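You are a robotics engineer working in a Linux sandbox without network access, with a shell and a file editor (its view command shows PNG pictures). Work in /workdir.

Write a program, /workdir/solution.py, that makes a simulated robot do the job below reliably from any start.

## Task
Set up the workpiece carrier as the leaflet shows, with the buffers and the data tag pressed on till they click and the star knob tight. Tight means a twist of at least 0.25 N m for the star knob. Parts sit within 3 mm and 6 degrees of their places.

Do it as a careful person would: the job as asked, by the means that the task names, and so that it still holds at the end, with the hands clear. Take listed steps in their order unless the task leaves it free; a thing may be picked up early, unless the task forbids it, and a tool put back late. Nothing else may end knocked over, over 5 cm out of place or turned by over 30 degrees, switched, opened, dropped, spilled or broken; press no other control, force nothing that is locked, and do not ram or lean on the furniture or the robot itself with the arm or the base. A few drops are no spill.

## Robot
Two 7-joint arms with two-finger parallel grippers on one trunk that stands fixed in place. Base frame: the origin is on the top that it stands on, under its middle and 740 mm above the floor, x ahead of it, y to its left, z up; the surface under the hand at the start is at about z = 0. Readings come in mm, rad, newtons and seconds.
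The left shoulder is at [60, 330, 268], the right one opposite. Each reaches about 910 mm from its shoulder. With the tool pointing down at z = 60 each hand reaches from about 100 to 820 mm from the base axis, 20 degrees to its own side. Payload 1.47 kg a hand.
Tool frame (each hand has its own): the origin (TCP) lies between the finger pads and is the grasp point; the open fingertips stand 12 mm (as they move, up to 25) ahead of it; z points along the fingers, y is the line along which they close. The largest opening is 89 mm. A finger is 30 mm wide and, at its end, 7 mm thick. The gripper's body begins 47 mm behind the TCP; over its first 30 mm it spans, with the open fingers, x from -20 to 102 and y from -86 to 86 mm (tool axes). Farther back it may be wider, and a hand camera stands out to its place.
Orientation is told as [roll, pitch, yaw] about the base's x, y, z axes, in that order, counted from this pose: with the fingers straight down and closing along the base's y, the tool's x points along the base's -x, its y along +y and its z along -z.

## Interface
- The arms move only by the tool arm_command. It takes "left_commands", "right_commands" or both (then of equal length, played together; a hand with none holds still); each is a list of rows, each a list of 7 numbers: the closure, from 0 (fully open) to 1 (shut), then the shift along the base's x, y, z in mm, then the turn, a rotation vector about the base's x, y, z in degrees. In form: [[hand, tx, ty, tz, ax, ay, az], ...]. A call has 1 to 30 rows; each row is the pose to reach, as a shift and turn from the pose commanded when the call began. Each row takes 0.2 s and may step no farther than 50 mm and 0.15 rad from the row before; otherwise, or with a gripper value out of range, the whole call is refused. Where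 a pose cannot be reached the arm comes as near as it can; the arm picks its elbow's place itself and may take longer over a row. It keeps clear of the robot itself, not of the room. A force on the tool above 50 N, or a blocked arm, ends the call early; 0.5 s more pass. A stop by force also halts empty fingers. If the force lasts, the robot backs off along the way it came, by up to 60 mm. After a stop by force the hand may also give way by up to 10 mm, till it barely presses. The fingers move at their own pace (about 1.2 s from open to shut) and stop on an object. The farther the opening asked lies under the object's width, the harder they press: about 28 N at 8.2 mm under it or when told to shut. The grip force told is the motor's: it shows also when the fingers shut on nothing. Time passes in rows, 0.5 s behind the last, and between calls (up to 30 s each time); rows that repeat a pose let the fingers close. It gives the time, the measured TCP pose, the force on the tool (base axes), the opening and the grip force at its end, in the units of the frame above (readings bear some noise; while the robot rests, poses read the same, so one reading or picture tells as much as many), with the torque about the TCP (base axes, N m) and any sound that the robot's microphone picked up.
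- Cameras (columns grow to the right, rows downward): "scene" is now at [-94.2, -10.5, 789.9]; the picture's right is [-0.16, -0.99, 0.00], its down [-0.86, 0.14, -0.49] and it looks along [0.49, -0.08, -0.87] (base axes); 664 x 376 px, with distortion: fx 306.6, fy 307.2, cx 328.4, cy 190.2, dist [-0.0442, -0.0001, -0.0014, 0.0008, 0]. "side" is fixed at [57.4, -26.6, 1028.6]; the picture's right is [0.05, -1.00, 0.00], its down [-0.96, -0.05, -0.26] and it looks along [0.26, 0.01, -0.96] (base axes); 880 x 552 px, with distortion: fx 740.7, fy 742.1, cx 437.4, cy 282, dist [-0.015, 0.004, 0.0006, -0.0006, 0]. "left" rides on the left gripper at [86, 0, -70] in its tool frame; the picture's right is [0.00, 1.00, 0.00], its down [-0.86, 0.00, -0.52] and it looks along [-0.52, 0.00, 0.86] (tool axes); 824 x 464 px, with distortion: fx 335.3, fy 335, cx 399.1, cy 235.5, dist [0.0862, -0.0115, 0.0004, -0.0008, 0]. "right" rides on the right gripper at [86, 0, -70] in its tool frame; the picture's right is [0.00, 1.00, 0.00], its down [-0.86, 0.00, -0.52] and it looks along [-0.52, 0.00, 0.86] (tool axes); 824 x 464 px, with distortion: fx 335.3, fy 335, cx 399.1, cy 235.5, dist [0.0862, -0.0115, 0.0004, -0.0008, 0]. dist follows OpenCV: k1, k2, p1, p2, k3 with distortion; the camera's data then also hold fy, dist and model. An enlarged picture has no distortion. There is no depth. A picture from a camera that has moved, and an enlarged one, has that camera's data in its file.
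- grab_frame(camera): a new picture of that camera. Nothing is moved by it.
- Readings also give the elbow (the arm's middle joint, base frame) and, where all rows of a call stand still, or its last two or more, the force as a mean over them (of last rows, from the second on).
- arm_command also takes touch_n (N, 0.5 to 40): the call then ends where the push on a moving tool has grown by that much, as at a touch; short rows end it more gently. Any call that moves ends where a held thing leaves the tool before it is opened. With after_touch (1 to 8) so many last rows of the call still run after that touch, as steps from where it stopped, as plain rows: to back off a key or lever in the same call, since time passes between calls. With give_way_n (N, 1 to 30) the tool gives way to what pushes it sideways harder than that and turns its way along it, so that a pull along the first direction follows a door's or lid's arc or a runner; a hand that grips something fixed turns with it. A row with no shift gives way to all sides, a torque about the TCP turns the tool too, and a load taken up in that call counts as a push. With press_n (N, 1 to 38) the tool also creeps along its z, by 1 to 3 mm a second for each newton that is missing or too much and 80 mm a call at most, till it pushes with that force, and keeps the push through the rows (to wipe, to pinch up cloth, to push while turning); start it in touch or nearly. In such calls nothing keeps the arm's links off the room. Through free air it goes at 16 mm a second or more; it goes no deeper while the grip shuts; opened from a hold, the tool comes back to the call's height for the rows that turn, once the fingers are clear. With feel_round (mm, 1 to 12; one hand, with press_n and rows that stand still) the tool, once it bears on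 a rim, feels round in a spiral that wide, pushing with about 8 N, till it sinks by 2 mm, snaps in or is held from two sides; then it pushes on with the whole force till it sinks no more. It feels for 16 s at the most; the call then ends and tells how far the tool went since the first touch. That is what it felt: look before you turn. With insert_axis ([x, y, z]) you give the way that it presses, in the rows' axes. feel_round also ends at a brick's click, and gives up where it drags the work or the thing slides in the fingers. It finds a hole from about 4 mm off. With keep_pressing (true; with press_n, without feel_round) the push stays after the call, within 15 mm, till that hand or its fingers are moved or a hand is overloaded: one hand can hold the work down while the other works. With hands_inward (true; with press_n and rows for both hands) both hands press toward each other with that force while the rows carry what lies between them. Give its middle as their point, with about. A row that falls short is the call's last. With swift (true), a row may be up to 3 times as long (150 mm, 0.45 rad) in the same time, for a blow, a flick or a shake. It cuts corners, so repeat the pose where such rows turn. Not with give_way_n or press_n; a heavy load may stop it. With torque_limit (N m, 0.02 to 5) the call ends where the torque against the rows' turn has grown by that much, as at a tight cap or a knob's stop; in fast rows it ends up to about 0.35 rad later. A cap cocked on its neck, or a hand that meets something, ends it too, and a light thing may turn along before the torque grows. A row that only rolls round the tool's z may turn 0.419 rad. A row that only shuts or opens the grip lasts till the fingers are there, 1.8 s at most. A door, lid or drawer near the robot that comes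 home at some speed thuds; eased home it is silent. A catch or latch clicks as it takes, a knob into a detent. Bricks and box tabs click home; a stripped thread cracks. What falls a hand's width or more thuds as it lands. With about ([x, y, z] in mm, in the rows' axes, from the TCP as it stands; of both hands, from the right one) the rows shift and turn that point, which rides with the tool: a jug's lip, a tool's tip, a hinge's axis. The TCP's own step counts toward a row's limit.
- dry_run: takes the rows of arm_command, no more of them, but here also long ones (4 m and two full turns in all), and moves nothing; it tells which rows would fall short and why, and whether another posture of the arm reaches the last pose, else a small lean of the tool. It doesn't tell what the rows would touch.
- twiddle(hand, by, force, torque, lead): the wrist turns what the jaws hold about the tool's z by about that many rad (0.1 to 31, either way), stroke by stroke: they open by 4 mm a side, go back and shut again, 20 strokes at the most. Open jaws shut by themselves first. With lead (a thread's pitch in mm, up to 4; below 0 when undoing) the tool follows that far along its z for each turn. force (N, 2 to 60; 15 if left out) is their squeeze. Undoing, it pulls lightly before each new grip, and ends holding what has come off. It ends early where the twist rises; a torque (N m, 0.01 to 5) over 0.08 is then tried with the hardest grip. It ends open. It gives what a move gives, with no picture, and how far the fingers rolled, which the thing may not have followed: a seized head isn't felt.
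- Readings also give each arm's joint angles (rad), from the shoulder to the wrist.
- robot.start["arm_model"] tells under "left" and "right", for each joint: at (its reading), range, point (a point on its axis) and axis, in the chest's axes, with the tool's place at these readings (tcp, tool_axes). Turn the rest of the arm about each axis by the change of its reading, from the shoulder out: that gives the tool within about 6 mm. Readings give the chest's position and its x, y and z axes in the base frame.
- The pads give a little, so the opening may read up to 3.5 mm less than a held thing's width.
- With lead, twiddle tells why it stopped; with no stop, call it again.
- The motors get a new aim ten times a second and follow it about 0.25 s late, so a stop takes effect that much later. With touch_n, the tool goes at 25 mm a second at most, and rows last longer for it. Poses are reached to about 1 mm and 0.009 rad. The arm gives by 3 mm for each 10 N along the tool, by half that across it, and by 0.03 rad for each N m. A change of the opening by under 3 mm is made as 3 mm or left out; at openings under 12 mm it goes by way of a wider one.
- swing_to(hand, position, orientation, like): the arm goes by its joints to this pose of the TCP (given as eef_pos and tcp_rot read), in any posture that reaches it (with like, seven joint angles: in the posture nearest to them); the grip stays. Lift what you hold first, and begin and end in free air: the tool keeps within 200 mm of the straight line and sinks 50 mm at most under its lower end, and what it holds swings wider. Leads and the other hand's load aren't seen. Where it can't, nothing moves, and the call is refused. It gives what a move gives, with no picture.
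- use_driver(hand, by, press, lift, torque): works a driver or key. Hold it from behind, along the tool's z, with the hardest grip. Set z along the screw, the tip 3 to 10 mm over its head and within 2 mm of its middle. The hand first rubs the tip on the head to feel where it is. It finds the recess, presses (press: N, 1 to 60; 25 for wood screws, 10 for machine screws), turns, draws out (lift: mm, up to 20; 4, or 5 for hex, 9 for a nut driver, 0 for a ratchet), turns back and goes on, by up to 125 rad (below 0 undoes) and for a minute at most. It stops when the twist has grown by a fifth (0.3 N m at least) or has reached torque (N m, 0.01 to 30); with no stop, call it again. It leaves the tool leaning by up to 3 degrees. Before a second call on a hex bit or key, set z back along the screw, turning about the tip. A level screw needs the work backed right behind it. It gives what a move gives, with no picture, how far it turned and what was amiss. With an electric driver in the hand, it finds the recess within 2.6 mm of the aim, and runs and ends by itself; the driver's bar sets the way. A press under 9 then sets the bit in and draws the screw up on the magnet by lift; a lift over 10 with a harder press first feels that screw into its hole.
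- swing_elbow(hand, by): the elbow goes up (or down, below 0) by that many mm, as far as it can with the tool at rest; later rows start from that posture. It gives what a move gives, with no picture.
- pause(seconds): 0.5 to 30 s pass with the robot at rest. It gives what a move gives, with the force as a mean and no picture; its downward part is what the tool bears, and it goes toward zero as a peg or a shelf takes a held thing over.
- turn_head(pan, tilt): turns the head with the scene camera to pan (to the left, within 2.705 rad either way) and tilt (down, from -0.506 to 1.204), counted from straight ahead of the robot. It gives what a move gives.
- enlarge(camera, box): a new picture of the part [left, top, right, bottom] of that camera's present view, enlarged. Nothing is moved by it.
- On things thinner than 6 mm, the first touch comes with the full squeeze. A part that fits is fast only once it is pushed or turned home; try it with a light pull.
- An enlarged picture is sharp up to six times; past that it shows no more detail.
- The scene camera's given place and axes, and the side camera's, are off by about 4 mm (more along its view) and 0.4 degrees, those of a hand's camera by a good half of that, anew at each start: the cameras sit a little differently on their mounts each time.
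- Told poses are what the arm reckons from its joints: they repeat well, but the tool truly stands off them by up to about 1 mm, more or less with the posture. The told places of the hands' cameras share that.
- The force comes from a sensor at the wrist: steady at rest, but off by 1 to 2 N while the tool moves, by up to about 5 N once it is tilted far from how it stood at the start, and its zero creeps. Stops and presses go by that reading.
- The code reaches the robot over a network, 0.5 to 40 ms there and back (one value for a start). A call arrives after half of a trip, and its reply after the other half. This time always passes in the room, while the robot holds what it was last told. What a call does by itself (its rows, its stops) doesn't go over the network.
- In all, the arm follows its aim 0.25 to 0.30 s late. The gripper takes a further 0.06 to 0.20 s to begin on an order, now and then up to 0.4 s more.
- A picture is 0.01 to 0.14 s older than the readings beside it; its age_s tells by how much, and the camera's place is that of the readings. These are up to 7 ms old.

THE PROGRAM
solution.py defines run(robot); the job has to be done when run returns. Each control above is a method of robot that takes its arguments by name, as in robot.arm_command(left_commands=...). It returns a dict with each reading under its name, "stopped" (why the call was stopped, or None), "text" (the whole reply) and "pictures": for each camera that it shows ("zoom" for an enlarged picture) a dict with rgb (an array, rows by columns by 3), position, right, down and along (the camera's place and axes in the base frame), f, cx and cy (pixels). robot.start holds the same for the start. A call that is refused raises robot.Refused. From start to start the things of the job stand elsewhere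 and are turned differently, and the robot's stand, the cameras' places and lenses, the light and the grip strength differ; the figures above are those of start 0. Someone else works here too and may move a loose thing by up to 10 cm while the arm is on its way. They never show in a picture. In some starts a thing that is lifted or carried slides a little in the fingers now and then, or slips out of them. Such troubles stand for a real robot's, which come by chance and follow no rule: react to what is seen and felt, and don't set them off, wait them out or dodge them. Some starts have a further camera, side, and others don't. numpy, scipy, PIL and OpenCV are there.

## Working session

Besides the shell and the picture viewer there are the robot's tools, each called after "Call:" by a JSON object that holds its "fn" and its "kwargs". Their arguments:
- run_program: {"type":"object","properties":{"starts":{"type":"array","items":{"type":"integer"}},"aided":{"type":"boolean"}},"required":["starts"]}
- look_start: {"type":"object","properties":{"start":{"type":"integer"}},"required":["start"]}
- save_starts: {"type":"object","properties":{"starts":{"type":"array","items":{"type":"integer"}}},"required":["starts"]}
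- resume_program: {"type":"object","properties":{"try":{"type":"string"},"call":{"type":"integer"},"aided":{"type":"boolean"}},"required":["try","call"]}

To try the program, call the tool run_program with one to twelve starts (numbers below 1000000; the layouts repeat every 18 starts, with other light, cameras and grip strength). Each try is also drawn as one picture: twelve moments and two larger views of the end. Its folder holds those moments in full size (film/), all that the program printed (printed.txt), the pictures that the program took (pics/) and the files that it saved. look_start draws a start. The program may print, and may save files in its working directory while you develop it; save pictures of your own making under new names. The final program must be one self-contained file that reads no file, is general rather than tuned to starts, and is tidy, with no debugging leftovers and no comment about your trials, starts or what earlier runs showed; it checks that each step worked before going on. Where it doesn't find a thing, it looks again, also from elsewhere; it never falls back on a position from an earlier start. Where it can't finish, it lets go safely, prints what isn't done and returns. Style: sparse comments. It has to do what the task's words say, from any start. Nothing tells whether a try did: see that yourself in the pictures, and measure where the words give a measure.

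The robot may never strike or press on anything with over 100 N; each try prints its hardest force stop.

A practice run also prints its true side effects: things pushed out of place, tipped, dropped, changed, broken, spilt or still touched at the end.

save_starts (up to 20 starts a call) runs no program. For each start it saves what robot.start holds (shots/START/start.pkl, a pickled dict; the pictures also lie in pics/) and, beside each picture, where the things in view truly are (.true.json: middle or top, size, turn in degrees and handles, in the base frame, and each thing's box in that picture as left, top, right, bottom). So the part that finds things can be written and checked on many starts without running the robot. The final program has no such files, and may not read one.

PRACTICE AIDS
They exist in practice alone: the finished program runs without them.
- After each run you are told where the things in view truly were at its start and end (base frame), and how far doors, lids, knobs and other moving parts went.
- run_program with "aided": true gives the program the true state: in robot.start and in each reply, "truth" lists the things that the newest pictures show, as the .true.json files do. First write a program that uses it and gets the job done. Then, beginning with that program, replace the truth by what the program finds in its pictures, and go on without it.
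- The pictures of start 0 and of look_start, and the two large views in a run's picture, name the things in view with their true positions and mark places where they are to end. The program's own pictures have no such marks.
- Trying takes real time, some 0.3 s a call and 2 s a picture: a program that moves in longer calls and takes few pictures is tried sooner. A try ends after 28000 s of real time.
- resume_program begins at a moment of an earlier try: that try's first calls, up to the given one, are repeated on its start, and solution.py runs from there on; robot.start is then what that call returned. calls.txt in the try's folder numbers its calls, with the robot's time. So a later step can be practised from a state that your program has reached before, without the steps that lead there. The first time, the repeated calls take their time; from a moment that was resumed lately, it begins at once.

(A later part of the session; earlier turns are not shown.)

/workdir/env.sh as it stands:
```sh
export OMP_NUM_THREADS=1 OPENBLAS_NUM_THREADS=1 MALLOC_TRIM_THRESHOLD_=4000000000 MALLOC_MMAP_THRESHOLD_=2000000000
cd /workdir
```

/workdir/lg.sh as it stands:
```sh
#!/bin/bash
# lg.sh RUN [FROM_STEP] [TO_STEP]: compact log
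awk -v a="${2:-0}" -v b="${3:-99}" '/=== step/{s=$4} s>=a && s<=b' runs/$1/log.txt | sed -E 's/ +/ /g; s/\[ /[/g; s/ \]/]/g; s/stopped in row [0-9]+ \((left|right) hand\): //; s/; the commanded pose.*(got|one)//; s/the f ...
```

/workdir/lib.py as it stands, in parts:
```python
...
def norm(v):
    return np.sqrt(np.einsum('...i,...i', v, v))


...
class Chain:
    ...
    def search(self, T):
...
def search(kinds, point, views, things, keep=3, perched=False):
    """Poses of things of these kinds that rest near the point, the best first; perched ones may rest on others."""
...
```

```bash
cd /workdir && . ./env.sh && cat > t31.py <<'E'
import glob,re,numpy as np
for f in sorted(glob.glob('runs/0[12][1379]_*/trace.txt')):
    L=open(f).read().splitlines()
    idx=[i for i,l in enumerate(L) if ' twiddle ' in l]
    if not idx: continue
    def pos(l): return np.array(re.search(r'\} \[([^\]]*)\]',l).group(1).split(),float)
    def q(l): return re.search(r' q (\[[^\]]*\])',l).group(1)
    p0=pos(L[idx[0]-1]); d=[np.linalg.norm((pos(L[i])-p0)[:2]) for i in idx]
    if max(d)>3: print(f[5:17],L[idx[0]].split()[2],p0,np.round(d,1),q(L[idx[0]-1]),q(L[idx[-1]]))
    else: print('.',end='')
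E
python3 t31.py; echo; ./lg.sh 029_start113 | grep -n "step 10" ; grep -n -A14 "step 10" runs/029_start113/log.txt | cut -c1-170;  grep -A12 "cannot be grasped" runs/029_start113/log.txt | grep -v elbow | cut -c1-170
```

```text
....017_start41/ r [247.8  63.3 111.3] [1.3 5.6 5.3] [-1.3 -0.1  2.4  2.3  0.1  0.8 -0. ] [-0.8 -0.2  1.9  2.3  0.3  0.8  0.6]
017_start42/ l [334.5 -47.  112.3] [1.4 2.7 3. ] [ 0.5  0.2  0.4  2.2 -0.1  0.8 -1.1] [ 0.2  0.2  0.7  2.2 -0.2  0.8 -0.9]
....017_start62/ r [354.   14.3 114.9] [0.6 4.4 2.6 2.4] [ 2.8 -0.3 -1.9  2.3 -0.3  0.8 -0.9] [ 0.4  0.   0.4  2.4 -0.   0.7  0.6]
...........021_start86/ r [233.2  65.5 109.8] [0.8 2.6 3.5] [-0.7 -0.2  1.8  2.3  0.3  0.8 -2.8] [-0.6 -0.4  1.7  2.4  0.6  0.8  0. ]
.........023_start98/ r [355.4  16.3 110.8] [3.3 2.6 1.9] [ 2.9 -0.3 -2.   2.2 -0.4  0.8 -2.1] [ 2.7 -0.6 -1.8  2.2 -0.7  0.9  1.2]
.........029_start122 r [233.2  64.1 111.6] [ 4.  11.6 12.7] [-0.7 -0.2  1.8  2.3  0.3  0.8 -1.7] [-0.5 -0.5  1.6  2.4  0.7  0.9  0.9]
...
146: 536.1 === step 10 washer
146: 536.1 === step 10 washer
147- 541.7 elbow right [-111. -422.  493.] [ -65. -258.  528.] [ -94. -321.  522.]
148- 548.9 inspect washer [202.67 332.6   15.93] [70, 71] [('washer', 1, 77), ('washer', 1, 76), ('washer', 1, 76), ('washer', 1, 76)] [202.59 332.03  15.37]
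149- 553.1 elbow left [-73. 263. 526.] [ 34. 237. 550.] [ -6. 244. 545.]
150- 558.0 elbow left [ 44. 142. 498.] [-64. 257. 529.] [-32. 209. 524.]
151- 558.0 plan right 10.86 b 0 w 31.4 10 final [-0. -0. -1.] [248.  69.  84.] [ 0.  0. -1.]
152- 558.0 plan right 10.91 b 0 w 31.4 10 final [-0. -0. -1.] [248.  69.  84.] [ 0.  0. -1.]
153- 558.0 plan right 10.92 b 0 w 31.4 10 final [-0. -0. -1.] [250.  74.  84.] [ 0.  0. -1.]
154- 558.0 plan right 10.96 b 0 w 31.4 10 final [-0. -0. -1.] [250.  74.  84.] [ 0.  0. -1.]
155- 558.0 plan right 11.02 b 0 w 31.4 10 final [-0. -0. -1.] [250.  78.  84.] [ 0.  0. -1.]
156- 558.0 plan right 11.02 b 0 w 31.4 10 final [-0. -0. -1.] [250.  74.  84.] [ 0.  0. -1.]
157- 558.0 plan right 11.06 b 0 w 31.4 10 final [-0. -0. -1.] [250.  78.  84.] [ 0.  0. -1.]
158- 558.0 plan right 11.12 b 0 w 31.4 10 final [-0. -0. -1.] [250.  78.  84.] [ 0.  0. -1.]
159- 558.0 plan right 12.22 b 0 w 31.4 10 final [-0. -0. -1.] [247.  65.  84.] [ 0.  0. -1.]
160- 558.0 plan right 12.94 b 0 w 31.4 5 final [-0. -0. -1.] [248.  69.  84.] [ 0.  0. -1.]
 558.0 TROUBLE the washer cannot be grasped
 600.7    things leaflet 430,143,132 t0 s0; carrier 247,67,9 t0 s79; board B 262,-208,11 t0 s93; board A 262,327,5 t0 s55; knob 216,219,13 t17 s71; washer 202,332,13 t4 s
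 622.6 inspect washer [202.22 332.45  13.21] [76, 77] [('washer', 0, 76), ('washer', 0, 75), ('washer', 0, 75), ('washer', 2, 74)] [203.19 331.94  16.58]
 622.6 plan left 7.37 b -30 w 31.4 10 final [-0.5  -0.02 -0.87] [246.  67.  87.] [ 0.43  0.25 -0.87]
 629.6 pregrasp 78 0.7 187 [-1.06  1.14  0.45]
 633.9   down [ 0.27  0.01 -0.54] False [203.22 331.95  16.62] 0
 635.7   shut 31.7 31.4 [-0.6  0.6  1. ]
 647.4 in hand 0.77 [0.77 0.7  0.7  0.7  0.27 0.24 0.25] [-0.13 -0.34 -0.65] 0.3
 647.4 carrier 79 0.72 124 [0.35 0.91 0.82] -0.1
 651.0   lower 6 [ 1.09 -0.27 20.23] True
```

```bash
cd /workdir && cat src/d_vision.py
```

```text
# ---------------------------------------------------------------- outlines and pictures

def outline(kind, eye, step):
    """Points, tangents and weights of the edges that a thing shows to an eye in its own frame."""
    grain = 2.0 ** np.round(np.log2(norm(eye) / 60))
    return stored_outline(kind, tuple(np.round(eye / grain) * grain + 0.01), step)


@functools.lru_cache(3000)
def stored_outline(kind, eye, step):
    return (round_outline if kind in PROFILES else flat_outline)(kind, np.array(eye), step)


def ring(kind, radius, z, angles):
    if kind == 'knob' and radius > 12:
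        radius = radius * (1 + STAR_LOBE * np.cos(6 * angles))
    return np.stack([radius * np.cos(angles), radius * np.sin(angles), np.full(len(angles), z)], 1)


def round_outline(kind, eye, step):
    profile = PROFILES[kind]
    count = 72
    angles = np.arange(count) * 2 * np.pi / count
    rings = [ring(kind, r, z, angles) for r, z in profile]
    tangents = [unit(np.roll(P, -1, 0) - np.roll(P, 1, 0)) for P in rings]
    normals = [-UP] + [unit(np.cross(t0 + t1, b - a))
                       for a, b, t0, t1 in zip(rings, rings[1:], tangents, tangents[1:])] + [UP]
    pieces = []
    for i, P in enumerate(rings):
        below, above = (((eye - P) * n).sum(1) > 0 for n in normals[i:i + 2])
        beside_face = any(np.abs(n[..., 2]).min() > 0.99 for n in normals[i:i + 2])
        crease = np.mean((normals[i] * normals[i + 1]).sum(-1)) < (0.8 if beside_face else 0.6)
        weight = np.where(below != above, 1.0, 0.5 * crease * below)
        weight[np.arange(count) % max(1, round(count * step / (2 * np.pi * profile[i][0]))) > 0] = 0
        pieces.append((P, tangents[i], weight))
    for i, (a, b) in enumerate(zip(rings, rings[1:])):
        if profile[i + 1][1] - profile[i][1] < 1.5:
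            continue
        facing = ((eye - a) * normals[i + 1]).sum(1)
        for j in np.nonzero(facing * np.roll(facing, -1) < 0)[0]:
            k = (j + 1) % count
            share = facing[j] / (facing[j] - facing[k])
            pieces.append(line_piece(a[j] + share * (a[k] - a[j]), b[j] + share * (b[k] - b[j]), step))
    for outward, radii, z in zip((-1, 1), FACE_CIRCLES.get(kind, ()), (0, height(kind))):
        if unit(eye - UP * z)[2] * outward > 0.12:
            pieces += [circle_piece((0, 0, z), r, step) for r in radii]
    points, tangents, weights = join(pieces)
    probes = points[:, None] + unit(eye - points)[:, None] * (0.6 * 1.35 ** np.arange(16))[:, None]
    radii, levels = np.array(profile, float).T
    limit = np.interp(probes[..., 2], levels + 1e-6 * np.arange(len(levels)), radii, left=0, right=0)
    if kind == 'knob':
        limit *= 1 + STAR_LOBE * (limit > 12) * np.cos(6 * np.arctan2(probes[..., 1], probes[..., 0]))
    seen = (np.hypot(probes[..., 0], probes[..., 1]) > limit - 0.15).all(1)
    return points[seen], tangents[seen], weights[seen]


def circle_piece(centre, radius, step):
    rim = circle(max(8, int(2 * np.pi * radius / step)))
    return rim * radius + centre, np.cross(UP, rim), 1.0


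def line_piece(a, b, step, weight=1.0):
    a, b = np.array(a, float), np.array(b, float)
    count = int(norm(b - a) / step) + 1
    return a + (b - a) * ((np.arange(count) + 0.5) / count)[:, None], unit(b - a), weight


def join(pieces):
    points = np.vstack([p[0] for p in pieces])
    tangents = np.vstack([np.broadcast_to(p[1], p[0].shape) for p in pieces])
    weights = np.concatenate([np.broadcast_to(p[2], len(p[0])) for p in pieces])
    return points[weights > 0], tangents[weights > 0], weights[weights > 0]


def flat_outline(kind, eye, step):
    if kind == 'leaflet':
        corners = [(-210, 96, 265), (-210, 0, 0.5), (210, 0, 0.5), (210, 96, 265)]
        return join([line_piece(a, b, 4 * step) for a, b in zip(corners, corners[1:])])
    (length, width, top), circles, posts = PLATES[kind]
    corners = np.array([(1, 1, 0), (-1, 1, 0), (-1, -1, 0), (1, -1, 0)]) * [length / 2, width / 2, 0]
    pieces = [circle_piece((x, y, top), r, step) for x, y, r in circles]
    for a, b in zip(corners, np.roll(corners, -1, 0)):
        facing = unit(eye - a) @ unit(a + b)
        pieces.append(line_piece(a + UP * top, b + UP * top, 2.5 * step, 0.5 if facing > 0 else 1.0))
        if kind == 'nest' and facing > 0.1:
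            pieces.append(line_piece(a, b, 2.5 * step))
    for post, at in posts:
        points, tangents, weights = outline(post, np.round((eye - [*at, top]) / 10) * 10, step)
        pieces.append((points + [*at, top], tangents, weights))
    points, tangents, weights = join(pieces)
    seen = ~hidden(points, eye, own_solids(kind)[1:], -1.5)
    return points[seen], tangents[seen], weights[seen]


def hidden(points, eye, solids, grow):
    """Which points lie behind one of the solids."""
    result, directions = np.zeros(len(points), bool), unit(points - eye)
    for T, half, is_round in solids:
        half, toward = np.maximum(half + grow, 0.1), T[:3, 3] - eye
        tangent = toward @ toward - half @ half
        close = np.nonzero(directions @ toward > (np.sqrt(tangent) if tangent > 0 else -np.inf))[0]
        if len(close) == 0:
            continue
        start, ray = -toward @ T[:3, :3], (points[close] - eye) @ T[:3, :3] + 1e-9
        near, far = ((-np.sign(ray) * half - start) / ray).max(1), ((np.sign(ray) * half - start) / ray).min(1)
        if is_round:
            a, b = (ray[:, :2] ** 2).sum(1), ray[:, :2] @ start[:2]
            root = np.sqrt(np.maximum(b * b - a * (start[:2] @ start[:2] - half[0] ** 2), 0))
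            near, far = np.maximum(near, (-b - root) / a), np.minimum(far, (-b + root) / a)
        result[close] |= (near < far) & (near < 1) & (far > 0)
    return result


def finger_solids(T, gap):
    solids = []
    for side, (out, back, front) in itertools.product((-1, 1), ((8, 20, 0), (11, 38, 20), (22, 52, 38), (42, 100, 52))):
        centre = (0, side * (gap + out) / 2, fingertip(gap) - (back + front) / 2)
        solids.append((T @ pose(centre), np.array([32, out, back - front]) / 2, False))
    return solids


def sample(image, pixels):
    grid = np.asarray(pixels, np.float32)
    values = cv2.remap(image, grid.reshape(len(grid), -1, 2), None, cv2.INTER_LINEAR, borderMode=cv2.BORDER_REPLICATE)
    return values.reshape(grid.shape[:-1] + image.shape[2:])


def ramp(x, zero, one):
    return np.clip((x - zero) / (one - zero), 0, 1)


def mat_colour(view):
    colours = view.smooth(1.6)[::4, ::4].reshape(-1, 3)
    r, g, b = np.log(colours + 8).T
    green = np.where(g > np.maximum(r, b), g - (r + b) / 2, -1)
    return np.median(colours[green > np.percentile(green, 70)], 0)


def tints(rgb, mat):
    """How well each pixel fits each colour, judged against the colour of the mat."""
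    r, g, b = np.moveaxis(np.log(rgb / mat + 0.08), -1, 0)
    warm, light, reddish = (r + g) / 2 - b, (r + g + b) / 3, ramp(r - g, 0.6, 0.9)
    yellow, blue = ramp(warm, 0.25, 0.5) * (1 - reddish), ramp(-warm, 0.25, 0.45)
    plain = (1 - reddish) * (1 - yellow) * (1 - blue)
    grey = plain * ramp((r + b) / 2 - g, 0.06, 0.13)
    black = np.maximum(ramp(light, -0.5, -1.0) * (1 - reddish) * (1 - yellow), grey * ramp(light, 0.15, -0.3))
    glare = ramp(rgb.min(-1), 170, 210) * ramp(rgb[..., 0], 225, 245)
    return {'red': reddish * ramp(g - b, 0.6, 0.4), 'yellow': np.maximum(yellow, 0.55 * glare), 'blue': blue, 'plain': np.maximum(plain, glare),
            'black': black, 'covered': 1 - plain + grey, 'white': grey * ramp(light, 0, 0.3)}


def edge_layers(rgb, count=8):
    """The strength of the edges in a picture, a layer for each direction."""
    shades = np.log(rgb + 30)
    shades = 1.4 * shades - 0.82 * shades.mean(2, keepdims=True)
    gx, gy = (cv2.Sobel(shades, cv2.CV_32F, *order) / 4 for order in ((1, 0), (0, 1)))
    a, b = (gx * gx - gy * gy).sum(2), 2 * (gx * gy).sum(2)
    size, direction = np.sqrt(np.hypot(a, b)), np.arctan2(b, a) / 2
    pixels, across = np.indices(size.shape)[::-1].transpose(1, 2, 0), np.dstack([np.cos(direction), np.sin(direction)])
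    ridge = size >= np.maximum(sample(size, pixels + across), sample(size, pixels - across))
    strength = ridge * size ** 2 / (size ** 2 + 0.09 ** 2)
    return np.array([strength * ramp(np.cos(2 * (direction - k * np.pi / count)), 0.5, 0.85) for k in range(count)], np.float32)


class View:
    """An enlarged picture of a hand's camera."""

    def __init__(self, picture, hand, T, gap):
        self.hand, self.tool, self.fingers = hand, T, finger_solids(T, gap)
        axes = np.array([picture['right'], picture['down'], picture['along']]).T
        self.told = pose(picture['position'], Rotation.from_matrix(axes).as_matrix())
        self.f, self.middle = picture['f'], np.array([picture['cx'], picture['cy']])
        self.rgb = picture['rgb']
        self.size = np.array(self.rgb.shape[1::-1])
        self.slack = np.eye(4)
        self.blurred = {}

    def smooth(self, sigma):
        if sigma not in self.blurred:
            self.blurred[sigma] = cv2.GaussianBlur(self.rgb.astype(np.float32), (0, 0), sigma)
        return self.blurred[sigma]

    def edges(self):
        return edge_layers(self.smooth(0.8)).max(0)

    def tints(self):
        return tints(self.smooth(1.6), self.hand.mat)

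    @property
    def T(self):
        return self.told @ self.hand.mount @ self.slack

    @property
    def eye(self):
        return self.T[:3, 3]

    def project(self, points):
        local = apply(inverse(self.T), points)
        return local[..., :2] / np.maximum(local[..., 2:], 1) * self.f + self.middle

    def ground(self, pixels):
        """Where the rays through the pixels meet the table."""
        rays = np.c_[(pixels - self.middle) / self.f, np.ones(len(pixels))] @ self.T[:3, :3].T
        return self.eye + rays * self.eye[2] / np.maximum(-rays[:, 2:], 0.05)

    def scale(self, point):
        """Pixels for each mm."""
        return self.f / max(apply(inverse(self.T), point)[2], 1)

    def sees(self, points, solids=()):
        pixels = self.project(points)
        seen = ((pixels > 3) & (pixels < self.size - 4)).all(1)
        if seen.any():
            seen[seen] = ~hidden(points[seen], self.eye, self.fingers, 0.7) & ~hidden(points[seen], self.eye, solids, -0.5)
        return seen


def spacing(view, thing):
    return max(1.5, round(5 / view.scale(thing.centre)) / 2)


def measure(view, thing, reach, solids=()):
    """Looks for the picture's edges within reach (mm) of the thing's outline.

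    Gives the outline's points, the directions in which a move of them shows, how far off the
    edges lie along these, the points' weights and the edges' strengths.
    """
    eye = apply(inverse(thing.T), view.eye)
    scale = view.scale(thing.centre)
    points, tangents, weights = outline(thing.kind, eye, spacing(view, thing))
    points, tangents = apply(thing.T, points * [1, thing.squeeze, 1]), tangents @ thing.T[:3, :3].T
    seen = view.sees(points, solids) & (norm(np.cross(tangents, unit(points - view.eye))) > 0.25)
    points, tangents, weights = points[seen], tangents[seen], weights[seen]
    if len(points) < 6:
        return None
    pixels = view.project(points)
    along = unit(view.project(points + 0.1 * tangents) - pixels)
    across = along[:, ::-1] * [1, -1]
    normals = unit(np.cross(tangents, points - view.eye))
    gain = ((view.project(points + 0.1 * normals) - pixels) * across).sum(1) / 0.1
    pitch = 2.0 ** np.clip(np.round(np.log2(reach * scale / 7)), 0, 2)
    half = max(2, int(np.ceil(reach * scale / pitch)))
    offsets = np.arange(-half - 2, half + 3) * pitch
    grid = pixels[:, None] + across[:, None] * offsets[:, None]
    image = view.smooth(0.8 * pitch)
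    colours = sum(sample(image, grid + along[:, None] * k * pitch) for k in (-1.5, 0, 1.5)) / 3
    change = (colours[:, 2:] - colours[:, :-2]) / (colours.mean((1, 2)) + 30)[:, None, None]
    grey = change.mean(2, keepdims=True)
    slope = np.sqrt(grey[..., 0] ** 2 + 2 * ((change - grey) ** 2).sum(2))
    before, at, after = slope[:, :-2], slope[:, 1:-1], slope[:, 2:]
    strength = np.where((at >= before) & (at > after), at ** 2 / (at ** 2 + 0.06 ** 2), 0)
    place = offsets[2:-2] + pitch * np.clip(0.5 * (before - after) / np.minimum(before - 2 * at + after, -1e-6), -0.5, 0.5)
    best = np.argmax((strength + 0.3 * np.minimum(at, 1) * (strength > 0)) * np.exp(-0.5 * (place / (0.8 * half * pitch)) ** 2), 1)
    rows = np.arange(len(points))
    return points, normals, place[rows, best] / gain, weights, strength[rows, best]


def twist_rows(points, normals, T):
    """How a small shift and turn in the axes of T moves the points along their normals."""
    local, direction = apply(inverse(T), points), normals @ T[:3, :3]
    return np.c_[direction, np.cross(local, direction)]


def nudged(T, twist):
    return T @ pose(twist[:3], rot(twist[3:]))


def solve_robustly(A, offsets, weights, tolerance, stiffness, pull=0):
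    x = np.zeros(A.shape[1])
    for width in (3, 2, 1.5, 1, 1):
        w = weights / (1 + ((offsets - A @ x) / (width * tolerance)) ** 2) ** 2
        x = np.linalg.solve(A.T @ (A * w[:, None]) + np.diag(stiffness), A.T @ (w * offsets) + stiffness * pull)
    return x


FREE = (10, 10, 10, 0.3, 0.3, 0.3)
FLAT = (10, 10, 1e-4, 1e-6, 1e-6, 0.3)
UPRIGHT = (10, 10, 10, 1e-6, 1e-6, 0.3)
CAMERA_PLAY = (0.3, 0.3, 0.3, 1e-6, 1e-6, 1e-6)


def refine(thing, views, reaches, freedom=FREE, solids=(), riders=()):
    """Fits the thing's pose to the edges, its own and those of the riders that have their seats on it.

    freedom tells how far it may be off, along and about its own axes.
    """
    middle = pose(UP * height(thing.kind) / 2 * (thing.kind in PROFILES))
    stiffness, moved = 1 / np.array(freedom) ** 2, np.zeros(6)
    for reach in reaches:
        rows, group = [], [thing] + [Thing(rider.kind, thing.T @ rider.seat) for rider in riders]
        for view, member in itertools.product(views, group):
            found = measure(view, member, reach, [*solids, *solids_of(other for other in group if other is not member)])
            if found:
                points, normals, offsets, weights, strengths = found
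                tolerance = max(0.3 * reach, 0.6 / view.scale(thing.centre))
                rows.append(np.c_[twist_rows(points, normals, thing.T @ middle) / tolerance,
                                  offsets / tolerance, weights * strengths * (1 if member is thing else 0.4)])
        if not rows:
            break
        rows = np.vstack(rows)
        twist = solve_robustly(rows[:, :6], rows[:, 6], rows[:, 7], 1, stiffness, -moved)
        thing.T = nudged(thing.T @ middle, twist) @ inverse(middle)
        moved += twist
    return thing


def edge_support(thing, views, solids=()):
    """The share of the outline that the pictures bear out, and the outline's visible length."""
    hits = total = 0.0
    for view in views:
        tolerance = max(0.5, 0.9 / view.scale(thing.centre))
        found = measure(view, thing, 2 * tolerance, solids)
        if found:
            offsets, weights, strengths = found[2:]
            weights = weights * spacing(view, thing)
            hits += (weights * strengths * np.exp(-0.5 * (offsets / tolerance) ** 2)).sum()
            total += weights.sum()
    return hits / (total + 10), total


def calibrate(views, plates, reaches):
    """Fits the flat things and the mounts of the cameras together; each view may be a little off."""
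    hands = list({view.hand: 0 for view in views})
    spread = np.concatenate([FLAT] * len(plates) + [(2, 2, 2, 0.005, 0.005, 0.005)] * len(hands)
                            + [(0.4, 0.4, 0.4, 0.001, 0.001, 0.001)] * len(views))
    for reach in reaches:
        blocks = []
        for (i, plate), (k, view) in itertools.product(enumerate(plates), enumerate(views)):
            found = measure(view, plate, reach)
            if found:
                points, normals, offsets, weights, strengths = found
                block = np.zeros((len(points), len(spread) // 6, 6))
                block[:, i] = twist_rows(points, normals, plate.T)
                block[:, len(plates) + hands.index(view.hand)] = block[:, k - len(views)] = -twist_rows(points, normals, view.T)
                tolerance = max(0.3 * reach, 0.6 / view.scale(plate.centre))
                blocks.append(np.c_[block.reshape(len(points), -1) / tolerance, offsets / tolerance, 0.2 * weights * strengths])
        rows = np.vstack(blocks)
        so_far = [np.r_[T[:3, 3], rotvec(T[:3, :3])] for T in [h.mount for h in hands] + [v.slack for v in views]]
        twists = iter(solve_robustly(rows[:, :-2], rows[:, -2], rows[:, -1], 1, 1 / spread ** 2,
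                                     -np.r_[np.zeros(6 * len(plates)), np.ravel(so_far)]).reshape(-1, 6))
        for plate in plates:
            plate.T = nudged(plate.T, next(twists))
        for hand in hands:
            hand.mount = nudged(hand.mount, next(twists))
        for view in views:
            view.slack = nudged(view.slack, next(twists))
```

```bash
cd /workdir && cat src/e_finding.py
```

```text
# ---------------------------------------------------------------- finding things

CELL = 4.0
AREA = np.stack(np.meshgrid(np.arange(20, 700, CELL), np.arange(-620, 620, CELL), [0.0], indexing='ij'), -1)[:, :, 0]
DOUBTFUL = 35
REVERSAL = {'buffer': 20, 'tag': 13, 'thin pin': 48, 'thick pin': 48}
TINT = {'buffer': 'black', 'thick pin': 'black', 'tag': 'yellow', 'bush': 'yellow', 'knob': 'red',
        'washer': 'plain', 'thin pin': 'plain', 'nest': 'blue'}


def plan_views(views, images, z, solids=()):
    """Each image as a map of the area at height z; NaN where its view does not see."""
    points = (AREA + UP * np.asarray(z)[..., None]).reshape(-1, 3)
    maps = [np.where(view.sees(points, solids).reshape(AREA.shape[:2]),
                     sample(image.astype(np.float32), view.project(points).reshape(*AREA.shape[:2], 2)), np.nan)
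            for view, image in zip(views, images)]
    return np.array(maps)


def tint_map(views, tint, z, solids=()):
    return plan_views(views, [view.tints[tint] for view in views], z, solids)


def mean_seen(maps):
    return np.nansum(maps, 0) / np.maximum(np.isfinite(maps).sum(0), 1)


def peaks(scores, spacing, least):
    cells = np.argwhere((scores == ndimage.maximum_filter(scores, int(2 * spacing / CELL) + 1)) & (scores > least))
    return sorted(map(tuple, cells), key=lambda cell: -scores[cell])


def rectangles(filled, inner, outer, turns, least=0.25):
    """Poses on the table at which the inner rectangle is filled and the rest of the outer one is empty."""
    reach = int(norm(outer[1][:2]) / CELL) + 3
    grid = np.stack(np.meshgrid(*[np.arange(-reach, reach + 1) * CELL] * 2, [0], indexing='ij'), -1)[:, :, 0]
    scores = []
    for turn in turns:
        inside, around = (ramp(distance(grid @ turn_z(turn), (T, half + 99 * UP, False)), CELL / 2, -CELL / 2)
                          for T, half, _ in (inner, outer))
        kernel = inside / inside.sum() - (around - inside) / (around - inside).sum()
        scores.append(cv2.filter2D(filled.astype(np.float32), -1, kernel.astype(np.float32), borderType=cv2.BORDER_CONSTANT))
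    scores = np.array(scores)
    return [pose(AREA[cell], turn_z(turns[scores[:, cell[0], cell[1]].argmax()])) for cell in peaks(scores.max(0), 60, least)]


def rate_flat(thing, views, solids, riders):
    solids = solids + solids_of(Thing(rider.kind, thing.T @ rider.seat) for rider in riders)
    refine(thing, views, (14, 9, 6, 4), UPRIGHT if thing.kind == 'nest' else FLAT, solids)
    share, length = np.transpose([edge_support(refine(Thing(thing.kind, thing.T), [view], (4, 2.5, 1.5), FLAT, solids), [view], solids)
                                  for view in views])
    thing.score = share @ length / (length.sum() + 5)
    return thing


def find_flat(kind, views, others, known=None, riders=()):
    """The best fit for the carrier, a board or the nest, clear of the others; None if there is none."""
    length, width, top = PLATES[kind][0]
    solids, options = solids_of(others), []
    likely = -90 if 'board' in kind else heading(known.T) if known and kind == 'carrier' else None
    if known:
        thing = rate_flat(Thing(kind, known.T), views, solids, riders)
        options.append((thing.score + 0.12, thing) if thing.score > 0.3 else (0.4, Thing(kind, known.T)))
    for level in (0, 30) if kind == 'nest' else (0,):
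        places = rectangles(mean_seen(tint_map(views, TINT.get(kind, 'covered'), top + level)),
                            box((0, 0, 0), (length, width, 0)), box((0, 0, 0), (length + 30, width + 30, 0)), range(0, 180, 4))
        places = [T for T in places if kind == 'nest' or all(norm(T[:2, 3] - t.T[:2, 3]) > 120 for t in others if t.kind != 'nest')]
        for T, turn in itertools.product(places[:4], range(0, 360, 90 if 'board' in kind else 180)):
            thing = rate_flat(Thing(kind, shifted(T, UP * level) @ pose(R=turn_z(turn))), views, solids, riders)
            askew = 0 if likely is None else 1 - np.cos(np.radians(heading(thing.T) - likely))
            if thing.score > 0.25:
                options.append((thing.score - 0.15 * askew, thing))
    return max(options, key=lambda option: option[0], default=(0, None))[1]


def find_leaflet(views, solids):
    """Finds the foot of the leaflet, which faces the robot."""
    white = mean_seen(tint_map(views, 'white', 0, solids))
    places = rectangles(white, box((0, 6, 0), (420, 12, 0)), box((0, 0, 0), (450, 24, 0)), range(-130, -50, 2), 0.45)
    return [refine(Thing('leaflet', T), views, (10, 6, 4), FLAT) for T in places[:1]]


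def find_clutter(views, things):
    """Boxes round whatever else covers the mat, and a map of the bare mat."""
    solids = ROBOT_SOLIDS + solids_of(things)
    maps = tint_map(views, 'covered', 0, solids)
    bare = np.nan_to_num(maps, nan=1).min(0) < 0.5
    covered = ndimage.binary_opening(ndimage.binary_closing(~bare & np.isfinite(maps).any(0), iterations=2), iterations=7)
    boxes, band = [], 8
    for row in range(0, len(covered), band):
        for run, in ndimage.find_objects(ndimage.label(covered[row:row + band].mean(0) > 0.5)[0]):
            low, high = AREA[row, run.start], AREA[row, run.stop - 1] + [band * CELL, 0, 80]
            boxes.append(box((low + high) / 2, high - low))
    return boxes, bare


def spots(views, tint, things, clutter):
    """Places of that tint where the pictures show edges that the known things do not account for."""
    covers = ROBOT_SOLIDS + solids_of(t for t in things if t.kind not in PLATES) + [(T, half + 15, False) for T, half, _ in clutter]
    covers += [(t.T @ LABELS[t.kind][0], *LABELS[t.kind][1:]) for t in things if t.kind in LABELS]
    images = []
    for view in views:
        edges = ramp(view.edges, 0.4, 0.8).astype(np.float32)
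        for thing in (t for t in things if t.kind in PLATES):
            points = outline(thing.kind, apply(inverse(thing.T), view.eye), 1)[0]
            for pixel in view.project(apply(thing.T, np.vstack([points, points * [1, 1, 0]]))).round().astype(int).tolist():
                cv2.circle(edges, pixel, 3, 0, -1)
        grid = np.indices(edges.shape)[::-1, 1::3, 1::3].transpose(1, 2, 0)
        covered = hidden(view.ground(grid.reshape(-1, 2)), view.eye, covers + view.fingers, 4).reshape(grid.shape[:2])
        free = cv2.resize(np.float32(~covered), tuple(view.size))
        blobs = [cv2.GaussianBlur(image * free, (0, 0), width * view.scale(view.ground(view.size[None] / 2)[0]))
                 for image, width in ((edges, 12), (np.float32(view.tints[tint]), 7))]
        images.append(np.sqrt(blobs[0] * blobs[1]))
    level = ground_level(AREA, things) + 14
    scores = mean_seen(plan_views(views, images, level, ROBOT_SOLIDS + solids_of(t for t in things if t.kind == 'leaflet')))
    return [AREA[cell] + UP * level[cell] for cell in peaks(scores, 12, 0.08)]


def axis_choices(kind, perched):
    tilts = (0, 14, 27, 40, 53, 66, 78, 90, 106, 122, 140, 160, 180)
    if 'pin' in kind:
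        tilts = range(0, 181, 10) if perched else (0, 90)
    counts = [max(1, round((48 if 'pin' in kind else 26) * np.sin(np.radians(tilt)))) for tilt in tilts]
    return [turn_z(360 * k / count) @ turn_y(tilt) for tilt, count in zip(tilts, counts) for k in range(count)]


@functools.lru_cache(None)
def template(kind, slant):
    """The outline and some inner points, about the thing's middle, as seen from that many degrees off its axis."""
    shape = 'plain knob' if kind == 'knob' else kind
    points, tangents, weights = round_outline(shape, turn_y(slant) @ [0, 0.01, 400], 2.5)
    levels = np.linspace(2, height(kind) - 2, 3)
    inner = np.vstack([circle(6) * 0.7 * np.interp(z, *np.array(PROFILES[kind]).T[::-1]) + UP * z for z in levels])
    return points - UP * height(kind) / 2, tangents, weights, inner - UP * height(kind) / 2


class Patch:
    """A view's surroundings of a point, at one pixel to the mm, as evidence for edges and tints."""
    HALF = 64

    def __init__(self, view, point, solids):
        self.point, self.range = point, norm(view.eye - point)
        self.axes = turn_onto(UP, point - view.eye)
        plane = np.indices((2 * self.HALF,) * 2)[::-1].transpose(1, 2, 0) - self.HALF
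        places = point + plane @ self.axes[:, :2].T
        self.seen = view.sees(places.reshape(-1, 3), solids).reshape(places.shape[:2])
        rgb = sample(view.smooth(0.8 if view.scale(point) < 2.2 else 1.6), view.project(places))
        edges = [cv2.GaussianBlur(cv2.dilate(layer, np.ones((3, 3))), (0, 0), 0.9) for layer in edge_layers(rgb)]
        self.edges = np.array([layer - np.maximum(1.1 * cv2.GaussianBlur(layer, (0, 0), 5), 0.3) for layer in edges]) * self.seen
        self.tints = tints(rgb, view.hand.mat)

    def flatten(self, offsets):
        local = offsets @ self.axes
        return local[:, :2] / (1 + local[:, 2:] / self.range)

    def scores(self, kind, turns, heights, shifts):
        """Evidence for the thing, for each of its turns, with its middle at that height and each shift."""
        tint = np.minimum(self.tints[TINT[kind]] - 0.5, 0.5 * (TINT[kind] != 'plain')) * self.seen
        layers = np.float32(np.concatenate([self.edges, tint[None]])).ravel()
        size = 2 * self.HALF
        steps = self.flatten(shifts).round().astype(int) @ [1, size]
        result = []
        for R, z in zip(turns, heights):
            back = -self.axes[:, 2] @ R
            points, tangents, weights, inner = template(kind, 5 * round(angle_between(back, UP) / 5))
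            R = R @ turn_z(np.degrees(np.arctan2(back[1], back[0])))
            pixels = self.flatten(np.vstack([points, inner]) @ R.T + UP * (z - self.point[2])).round().astype(int)
            along = tangents @ R.T @ self.axes
            layer = np.r_[np.round(np.arctan2(along[:, 0], -along[:, 1]) * 8 / np.pi).astype(int) % 8, [8] * len(inner)]
            cells = layer * size * size + (pixels + self.HALF) @ [1, size]
            result.append(np.r_[weights, [1.0] * len(inner)] @ layers.take(cells[:, None] + steps, mode='clip'))
        return np.array(result)


def resting_heights(kind, R, levels):
    """The heights of the thing's middle where it lies on one of the levels or stands in a hole there."""
    lift = -((part_cloud(kind) - UP * height(kind) / 2) @ R[2]).min()
    sunk = [level - SHANK[kind] for level in levels if kind in SHANK and R[2, 2] > 0.99 and level > SHANK[kind]]
    return [level + lift for level in [*levels, *sunk]]


def gleam(view, pin, solids):
    """Evidence for a polished pin, whose edges are faint: it stands out from the ground all along."""
    spine = apply(pin.T, np.arange(0.5, height(pin.kind))[:, None] * UP)
    across = np.cross(pin.axis, unit(pin.centre - view.eye))
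    offsets = np.r_[-22, -18, 18, 22, np.arange(-3.5, 4)]
    light = np.log(sample(view.smooth(0.8), view.project(spine[:, None] + offsets[:, None] * unit(across))).mean(2) + 20)
    contrast = np.maximum(np.abs(light[:, 4:] - np.median(light[:, :4])).max(1), np.ptp(light[:, 4:], axis=1))
    return (2 * ramp(contrast, 0.15, 0.4) - 1.4)[view.sees(spine, solids)].sum() * norm(across)


def evidence(thing, views, solids):
    """How much of the pictures the thing explains, in mm of edge for each view that sees it."""
    total = []
    for view in views:
        share, length = edge_support(refine(Thing(thing.kind, thing.T), [view], (1.5,), CAMERA_PLAY, solids), [view], solids)
        inner = apply(thing.T, template(thing.kind, 0)[3] + UP * height(thing.kind) / 2)
        inner = inner[view.sees(inner, solids)]
        if len(inner) > 4:
            tint = tints(sample(view.smooth(0.8), view.project(inner)[None]), view.hand.mat)[TINT[thing.kind]].mean()
            total.append((share - 0.3) * length - 150 * max(0.55 - tint, 0)
                         + (gleam(view, thing, solids) if thing.kind == 'thin pin' else 0))
    return sum(total) / max(len(total), 1.5)


def implausibility(thing, things):
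    """A penalty for a thing that floats, sinks into another or leans on nothing."""
    points = apply(thing.T, part_cloud(thing.kind))
    room = np.min([distance(points, solid) for solid in solids_of(things) + ROBOT_SOLIDS], 0)
    if thing.kind in SHANK and abs(thing.axis[2]) > 0.98 and thing.T[2, 3] > 3 and any(
            norm(apply(t.T, [x, y, 0])[:2] - thing.centre[:2]) < 4 for t in things if t.kind in PLATES for x, y, _ in PLATES[t.kind][1]):
        return 6 * (thing.tilt > 100)
    misfit = max(abs(min(room.min(), points[:, 2].min())) - 2.5, 0)
    leaning = room[points[:, 2] > points[:, 2].min() + 4].min() < 3
    resting = min(abs(thing.tilt - tilt) for tilt in RESTING_TILTS[thing.kind]) < 8
    return 6 * misfit + 20 * (not leaning and not resting) + 6 * (thing.tilt > 100)


def ranked(things):
    return sorted(things, key=lambda thing: -thing.score)


def reversed_pose(thing):
    return thing.T @ pose(UP * REVERSAL[thing.kind], turn_y(180))


def judged(kind, T, views, things):
    solids = ROBOT_SOLIDS + solids_of(things)
    thing = refine(Thing(kind, T), views, (3, 2, 1.5, 1), (5, 5, 5, 0.1, 0.1, 0.3), solids)
    if kind == 'washer' and thing.tilt > 90:
        thing.T = thing.T @ pose(UP * height(kind), turn_y(180))
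    thing.score = evidence(thing, views, solids) - implausibility(thing, things)
    return thing


def search(kinds, point, views, things, keep=3, perched=False):
    """Poses of things of these kinds that rest near the point, the best first; perched ones may rest on others."""
    views = [view for view in views if view.sees(point + circle(6) * 10, ROBOT_SOLIDS).sum() > 2]
    patches = [Patch(view, point, ROBOT_SOLIDS + solids_of(t for t in things if t.kind not in PLATES)) for view in views]
    shifts = np.stack(np.meshgrid(*[np.arange(-16, 17, 1.6)] * 2, [0]), -1).reshape(-1, 3)
    levels = {*ground_level(point + shifts, things),
              *(t.T[2, 3] + height(t.kind) for t in things if t.kind in PROFILES and t.tilt < 5 and norm((t.centre - point)[:2]) < 20)}
    found = []
    for kind in kinds if views else ():
        turns, heights = zip(*[(R, z + lift) for R in axis_choices(kind, perched) for z in resting_heights(kind, R, levels)
                               for lift in ((-9, -5, 0, 5) if perched else (0,))])
        scores = sum(patch.scores(kind, turns, heights, shifts) for patch in patches)
        taken = []
        for k in np.argsort(-scores.max(1)):
            if all(angle_between(turns[k][:, 2], turns[j][:, 2]) > 20 or abs(heights[k] - heights[j]) > 5 for j in taken):
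                taken.append(k)
            if len(taken) == keep:
                break
        options = [judged(kind, pose([*(point + shifts[scores[k].argmax()])[:2], heights[k]], turns[k] @ turn_z(spin))
                          @ pose(-UP * height(kind) / 2), views, things)
                   for k in taken for spin in ((0, 20, 40) if kind == 'knob' else (0,))]
        for _ in range(3 * (kind in REVERSAL)):
            best = ranked(options)[0]
            options.append(judged(kind, reversed_pose(best), views, things))
            if options[-1].score < best.score:
                break
        found += options
    return ranked(found)


def find_parts(views, wanted, things, clutter, ruled_out=(), remembered=()):
    """Finds the wanted number of each kind of round part among the known things."""
    parts = []
    for tint in ('red', 'yellow', 'black', 'plain'):
        kinds = [kind for kind in wanted if wanted[kind] and TINT[kind] == tint and kind in PROFILES]
        if not kinds:
            continue
        places = spots(views, tint, things + parts, clutter)[:14 if tint == 'plain' else sum(wanted[k] for k in kinds) + 4]
        options = [thing for point in places for thing in search(kinds, point, views, things + parts)]
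        for thing in ranked(options + [thing for thing in remembered if thing.kind in kinds]):
            if (thing.score > 0 and sum(part.kind == thing.kind for part in parts) < wanted[thing.kind]
                    and all(norm(thing.centre - other.centre) > 20 for other in parts + [t for t in ruled_out if t.kind == thing.kind])):
                parts.append(thing)
    return parts


def identify(thing, views, things, clutter=()):
    """Explanations of what close views show at the thing's place, or else nearby; the best first."""
    if thing.kind == 'nest':
        options = [refine(Thing('nest', thing.T @ pose(R=turn_z(turn) @ turn_y(tilt))), views, (8, 5, 3, 2, 1))
                   for turn in (0, 180) for tilt in (0, -10, 10)]
        for option in options:
            option.score = 150 * (edge_support(option, views, solids_of(things))[0] - 0.25)
        return ranked(options)
    alike = [kind for kind in KIT if TINT[kind] == TINT[thing.kind]]
    options = ranked(search(alike, thing.centre, views, things, 4) + [judged(thing.kind, thing.T, views, things)])
    if options[0].score < DOUBTFUL:
        options = ranked(options + search([thing.kind], thing.centre, views, things, 6, perched=True)
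                         + find_parts(views, {thing.kind: 1}, things, clutter))
    if norm(options[0].centre - thing.centre) > 8:
        options = ranked(options + search(alike, options[0].centre, views, things, 4))
    return options


def settle(thing, views, solids):
    """Takes a thing that nearly stands or lies for one that does so exactly, and fits it again."""
    nearest = 90 * round(thing.tilt / 90)
    freedom = (5, 5, 5, 0.1, 0.1, 0.3)
    if abs(thing.tilt - nearest) < (3 if thing.kind == 'nest' else 7):
        axis = unit(thing.axis * ([1, 1, 0] if nearest == 90 else UP))
        thing.T = pose(thing.centre - axis * height(thing.kind) / 2, turn_onto(thing.axis, axis) @ thing.T[:3, :3])
        freedom = freedom if nearest == 90 else UPRIGHT
    return refine(thing, views, (1.5, 1, 0.8), freedom, solids)
```

```bash
cd /workdir && . ./env.sh && grep -c "touch_n': 40" runs/029_*/trace.txt runs/023_*/trace.txt | tr '\n' ' ' | sed 's/runs\///g; s/\/trace.txt//g'; echo; grep -h "press_n" runs/029_*/trace.txt | grep -c snap; grep -h "press_n" runs/029_*/trace.txt | wc -l; grep -h -B2 -A1 "press_n" runs/029_start115/trace.txt | cut -c1-130,160-230 | head -24;  grep -h "snap" runs/029_*/trace.txt | grep -v press_n | cut -c1-60 | head
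```

```text
029_start109:0 029_start110:0 029_start111:0 029_start113:0 029_start115:0 029_start118:0 029_start119:0 029_start120:0 029_start122:0 029_start123:0 029_start124:0 029_start125:0 023_start101:0 023_start102:0 023_start103:0 023_start104:0 023_start105:0 023_start106:0 023_start90:0 023_start93:0 023_start94:0 023_start96:0 023_start98:0 023_start99:0 
60
60
 143.1 arm_com l 1 {} [372.4 -16.9  80.5] F [0.2 0.1 0. ] gap 0.0 q [ 0.6  0.2  0.3  2.2 -0.1  0.7 -0.1] 
 144.7 arm_com l 7 {'touch_n': 6} [372.4 -16.4  76.4] F [ 0.1  0.2 -0.2] gap 0.0 q [ 0.6  0.2  0.3  2.2 -0.1  0.7 -0.1] stopped in on the tool changed by as much as was asked; the commanded pose now li
 146.8 arm_com l 8 {'press_n': 36, 'insert_axis': [0, 0, -1]} [372.8 -17.4  64.4] F [-11.4  12.7  37.5] gap 0.0 q [ 0.6  0.3  0.3 nap
 148.0 arm_com l 3 {} [371.4 -16.7 103.3] F [-0.2  0.2 -0.4] gap 0.0 q [ 0.5  0.2  0.3  2.2 -0.1  0.7 -0.1] 
--
 181.5 arm_com l 1 {} [216.8  48.3  79.1] F [-0.1  0.  -0.4] gap 0.0 q [ 0.7 -0.2  0.4  2.8  0.2  0.6 -0.1] 
 183.4 arm_com l 7 {'touch_n': 6} [216.9  47.8  67.4] F [-0.1  0.2  0. ] gap 0.0 q [ 0.7 -0.2  0.4  2.8  0.2  0.6 -0.1] 
 185.6 arm_com l 8 {'press_n': 36, 'insert_axis': [0, 0, -1]} [217.2  47.3  64.5] F [-8.6 14.6 36.9] gap 0.0 q [ 0.6 -0.2  0.4  2.
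 186.7 arm_com l 3 {} [217.1  47.7 106.3] F [-0.2  0.  -0.3] gap 0.0 q [ 0.7 -0.3  0.4  2.7  0.2  0.7 -0.1] 
--
 222.8 arm_com l 1 {} [166.6 -70.4  80.4] F [ 0.1  0.1 -0.5] gap 0.0 q [ 0.7  0.1  0.6  2.4 -0.1  0.6  0.3] 
 224.8 arm_com l 7 {'touch_n': 6} [167.  -69.7  68.5] F [ 0.1 -0.1 -0.4] gap 0.0 q [ 0.7  0.1  0.6  2.4 -0.1  0.6  0.3] 
 226.9 arm_com l 8 {'press_n': 36, 'insert_axis': [0, 0, -1]} [167.3 -70.9  64.5] F [-4.6 14.2 33.5] gap 0.0 q [ 0.7  0.1  0.6  2.
 228.1 arm_com l 3 {} [167.1 -69.6 106.4] F [ 0.2 -0.1 -0.6] gap 0.0 q [ 0.7  0.   0.6  2.4 -0.   0.7  0.3] 
--
 274.8 arm_com l 1 {} [ 320.7 -136.3   79.4] F [ 0.  -0.1 -0.3] gap 0.0 q [ 0.5  0.5  0.6  1.9 -0.4  0.8  1.9] 
 276.7 arm_com l 7 {'touch_n': 6} [ 321.2 -136.3   67.5] F [ 0.  -0.2 -0.4] gap 0.0 q [ 0.5  0.5  0.6  2.  -0.4  0.8  1.9] 
 278.9 arm_com l 8 {'press_n': 36, 'insert_axis': [0, 0, -1]} [ 322.1 -137.8   64.4] F [-7.5 15.6 36.3] gap 0.0 q [ 0.5  0.5  0.6 nap
 280.0 arm_com l 3 {} [ 320.7 -136.4  101. ] F [ 0.1  0.2 -0.5] gap 0.0 q [ 0.5  0.5  0.7  1.9 -0.4  0.9  1.8] 
--
 322.6 arm_com l 1 {} [247.1 -98.3  72.6] F [-0.1  0.  -0.1] gap 0.0 q [ 1.   0.2  0.2  2.2 -0.1  0.7  1.7] 
 324.5 arm_com l 7 {'touch_n': 6} [247.  -98.2  60.8] F [ 0.  -0.2 -0.1] gap 0.0 q [ 1.   0.3  0.2  2.2 -0.1  0.6  1.7] 
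 326.6 arm_com l 8 {'press_n': 36, 'insert_axis': [0, 0, -1]} [247.8 -99.3  57.4] F [-6.8 15.  34.8] gap 0.0 q [ 1.   0.3  0.2  2.
 327.8 arm_com l 3 {} [247.6 -98.1  96.2] F [ 0.   0.  -0.6] gap 0.0 q [ 1.   0.2  0.2  2.2 -0.   0.7  1.7] 
```

```bash
cd /workdir && . ./env.sh && grep -h "TOUCH\|changed by as much" runs/029_start115/trace.txt | head -3 | cut -c1-420; grep -h "touch_n': 15" runs/029_start115/trace.txt | grep stopped | cut -c1-120 | head -5;  grep -h "touch_n': 40" runs/0*/trace.txt | cut -c1-330 | head -5
```

```text
 134.8 arm_com l 13 {'touch_n': 6} [373.3 -18.3  62.7] F [-0.5  0.9  0.3] gap 35.2 q [ 0.6  0.3  0.3  2.2 -0.1  0.7 -0.3] stopped in row 8 (left hand): the force on the tool changed by as much as was asked; the commanded pose now lies on the row's line, as far along as the tool got
 137.2 arm_com l 9 {'touch_n': 15} [372.9 -17.9  55.4] F [ 0.3  1.4 -5.9] gap 36.9 q [ 0.6  0.3  0.3  2.2 -0.1  0.6 -0.2] stopped in row 9 (left hand): the force on the tool changed by as much as was asked; the commanded pose now lies on the row's line, as far along as the tool got
 144.7 arm_com l 7 {'touch_n': 6} [372.4 -16.4  76.4] F [ 0.1  0.2 -0.2] gap 0.0 q [ 0.6  0.2  0.3  2.2 -0.1  0.7 -0.1] stopped in row 5 (left hand): the force on the tool changed by as much as was asked; the commanded pose now lies on the row's line, as far along as the tool got
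 137.2 arm_com l 9 {'touch_n': 15} [372.9 -17.9  55.4] F [ 0.3  1.4 -5.9] gap 36.9 q [ 0.6  0.3  0.3  2.2 -0.1  0.6 -0.2
 216.8 arm_com l 9 {'touch_n': 15} [167.9 -70.   53.4] F [0.2 0.5 0.4] gap 37.6 q [ 0.7  0.2  0.6  2.4 -0.2  0.6  0.2] s
 259.8 arm_com l 8 {'touch_n': 15} [ 323.6 -136.    61.4] F [-0.6  1.1  1.4] gap 36.9 q [ 0.4  0.6  0.7  1.9 -0.5  0.8  
```

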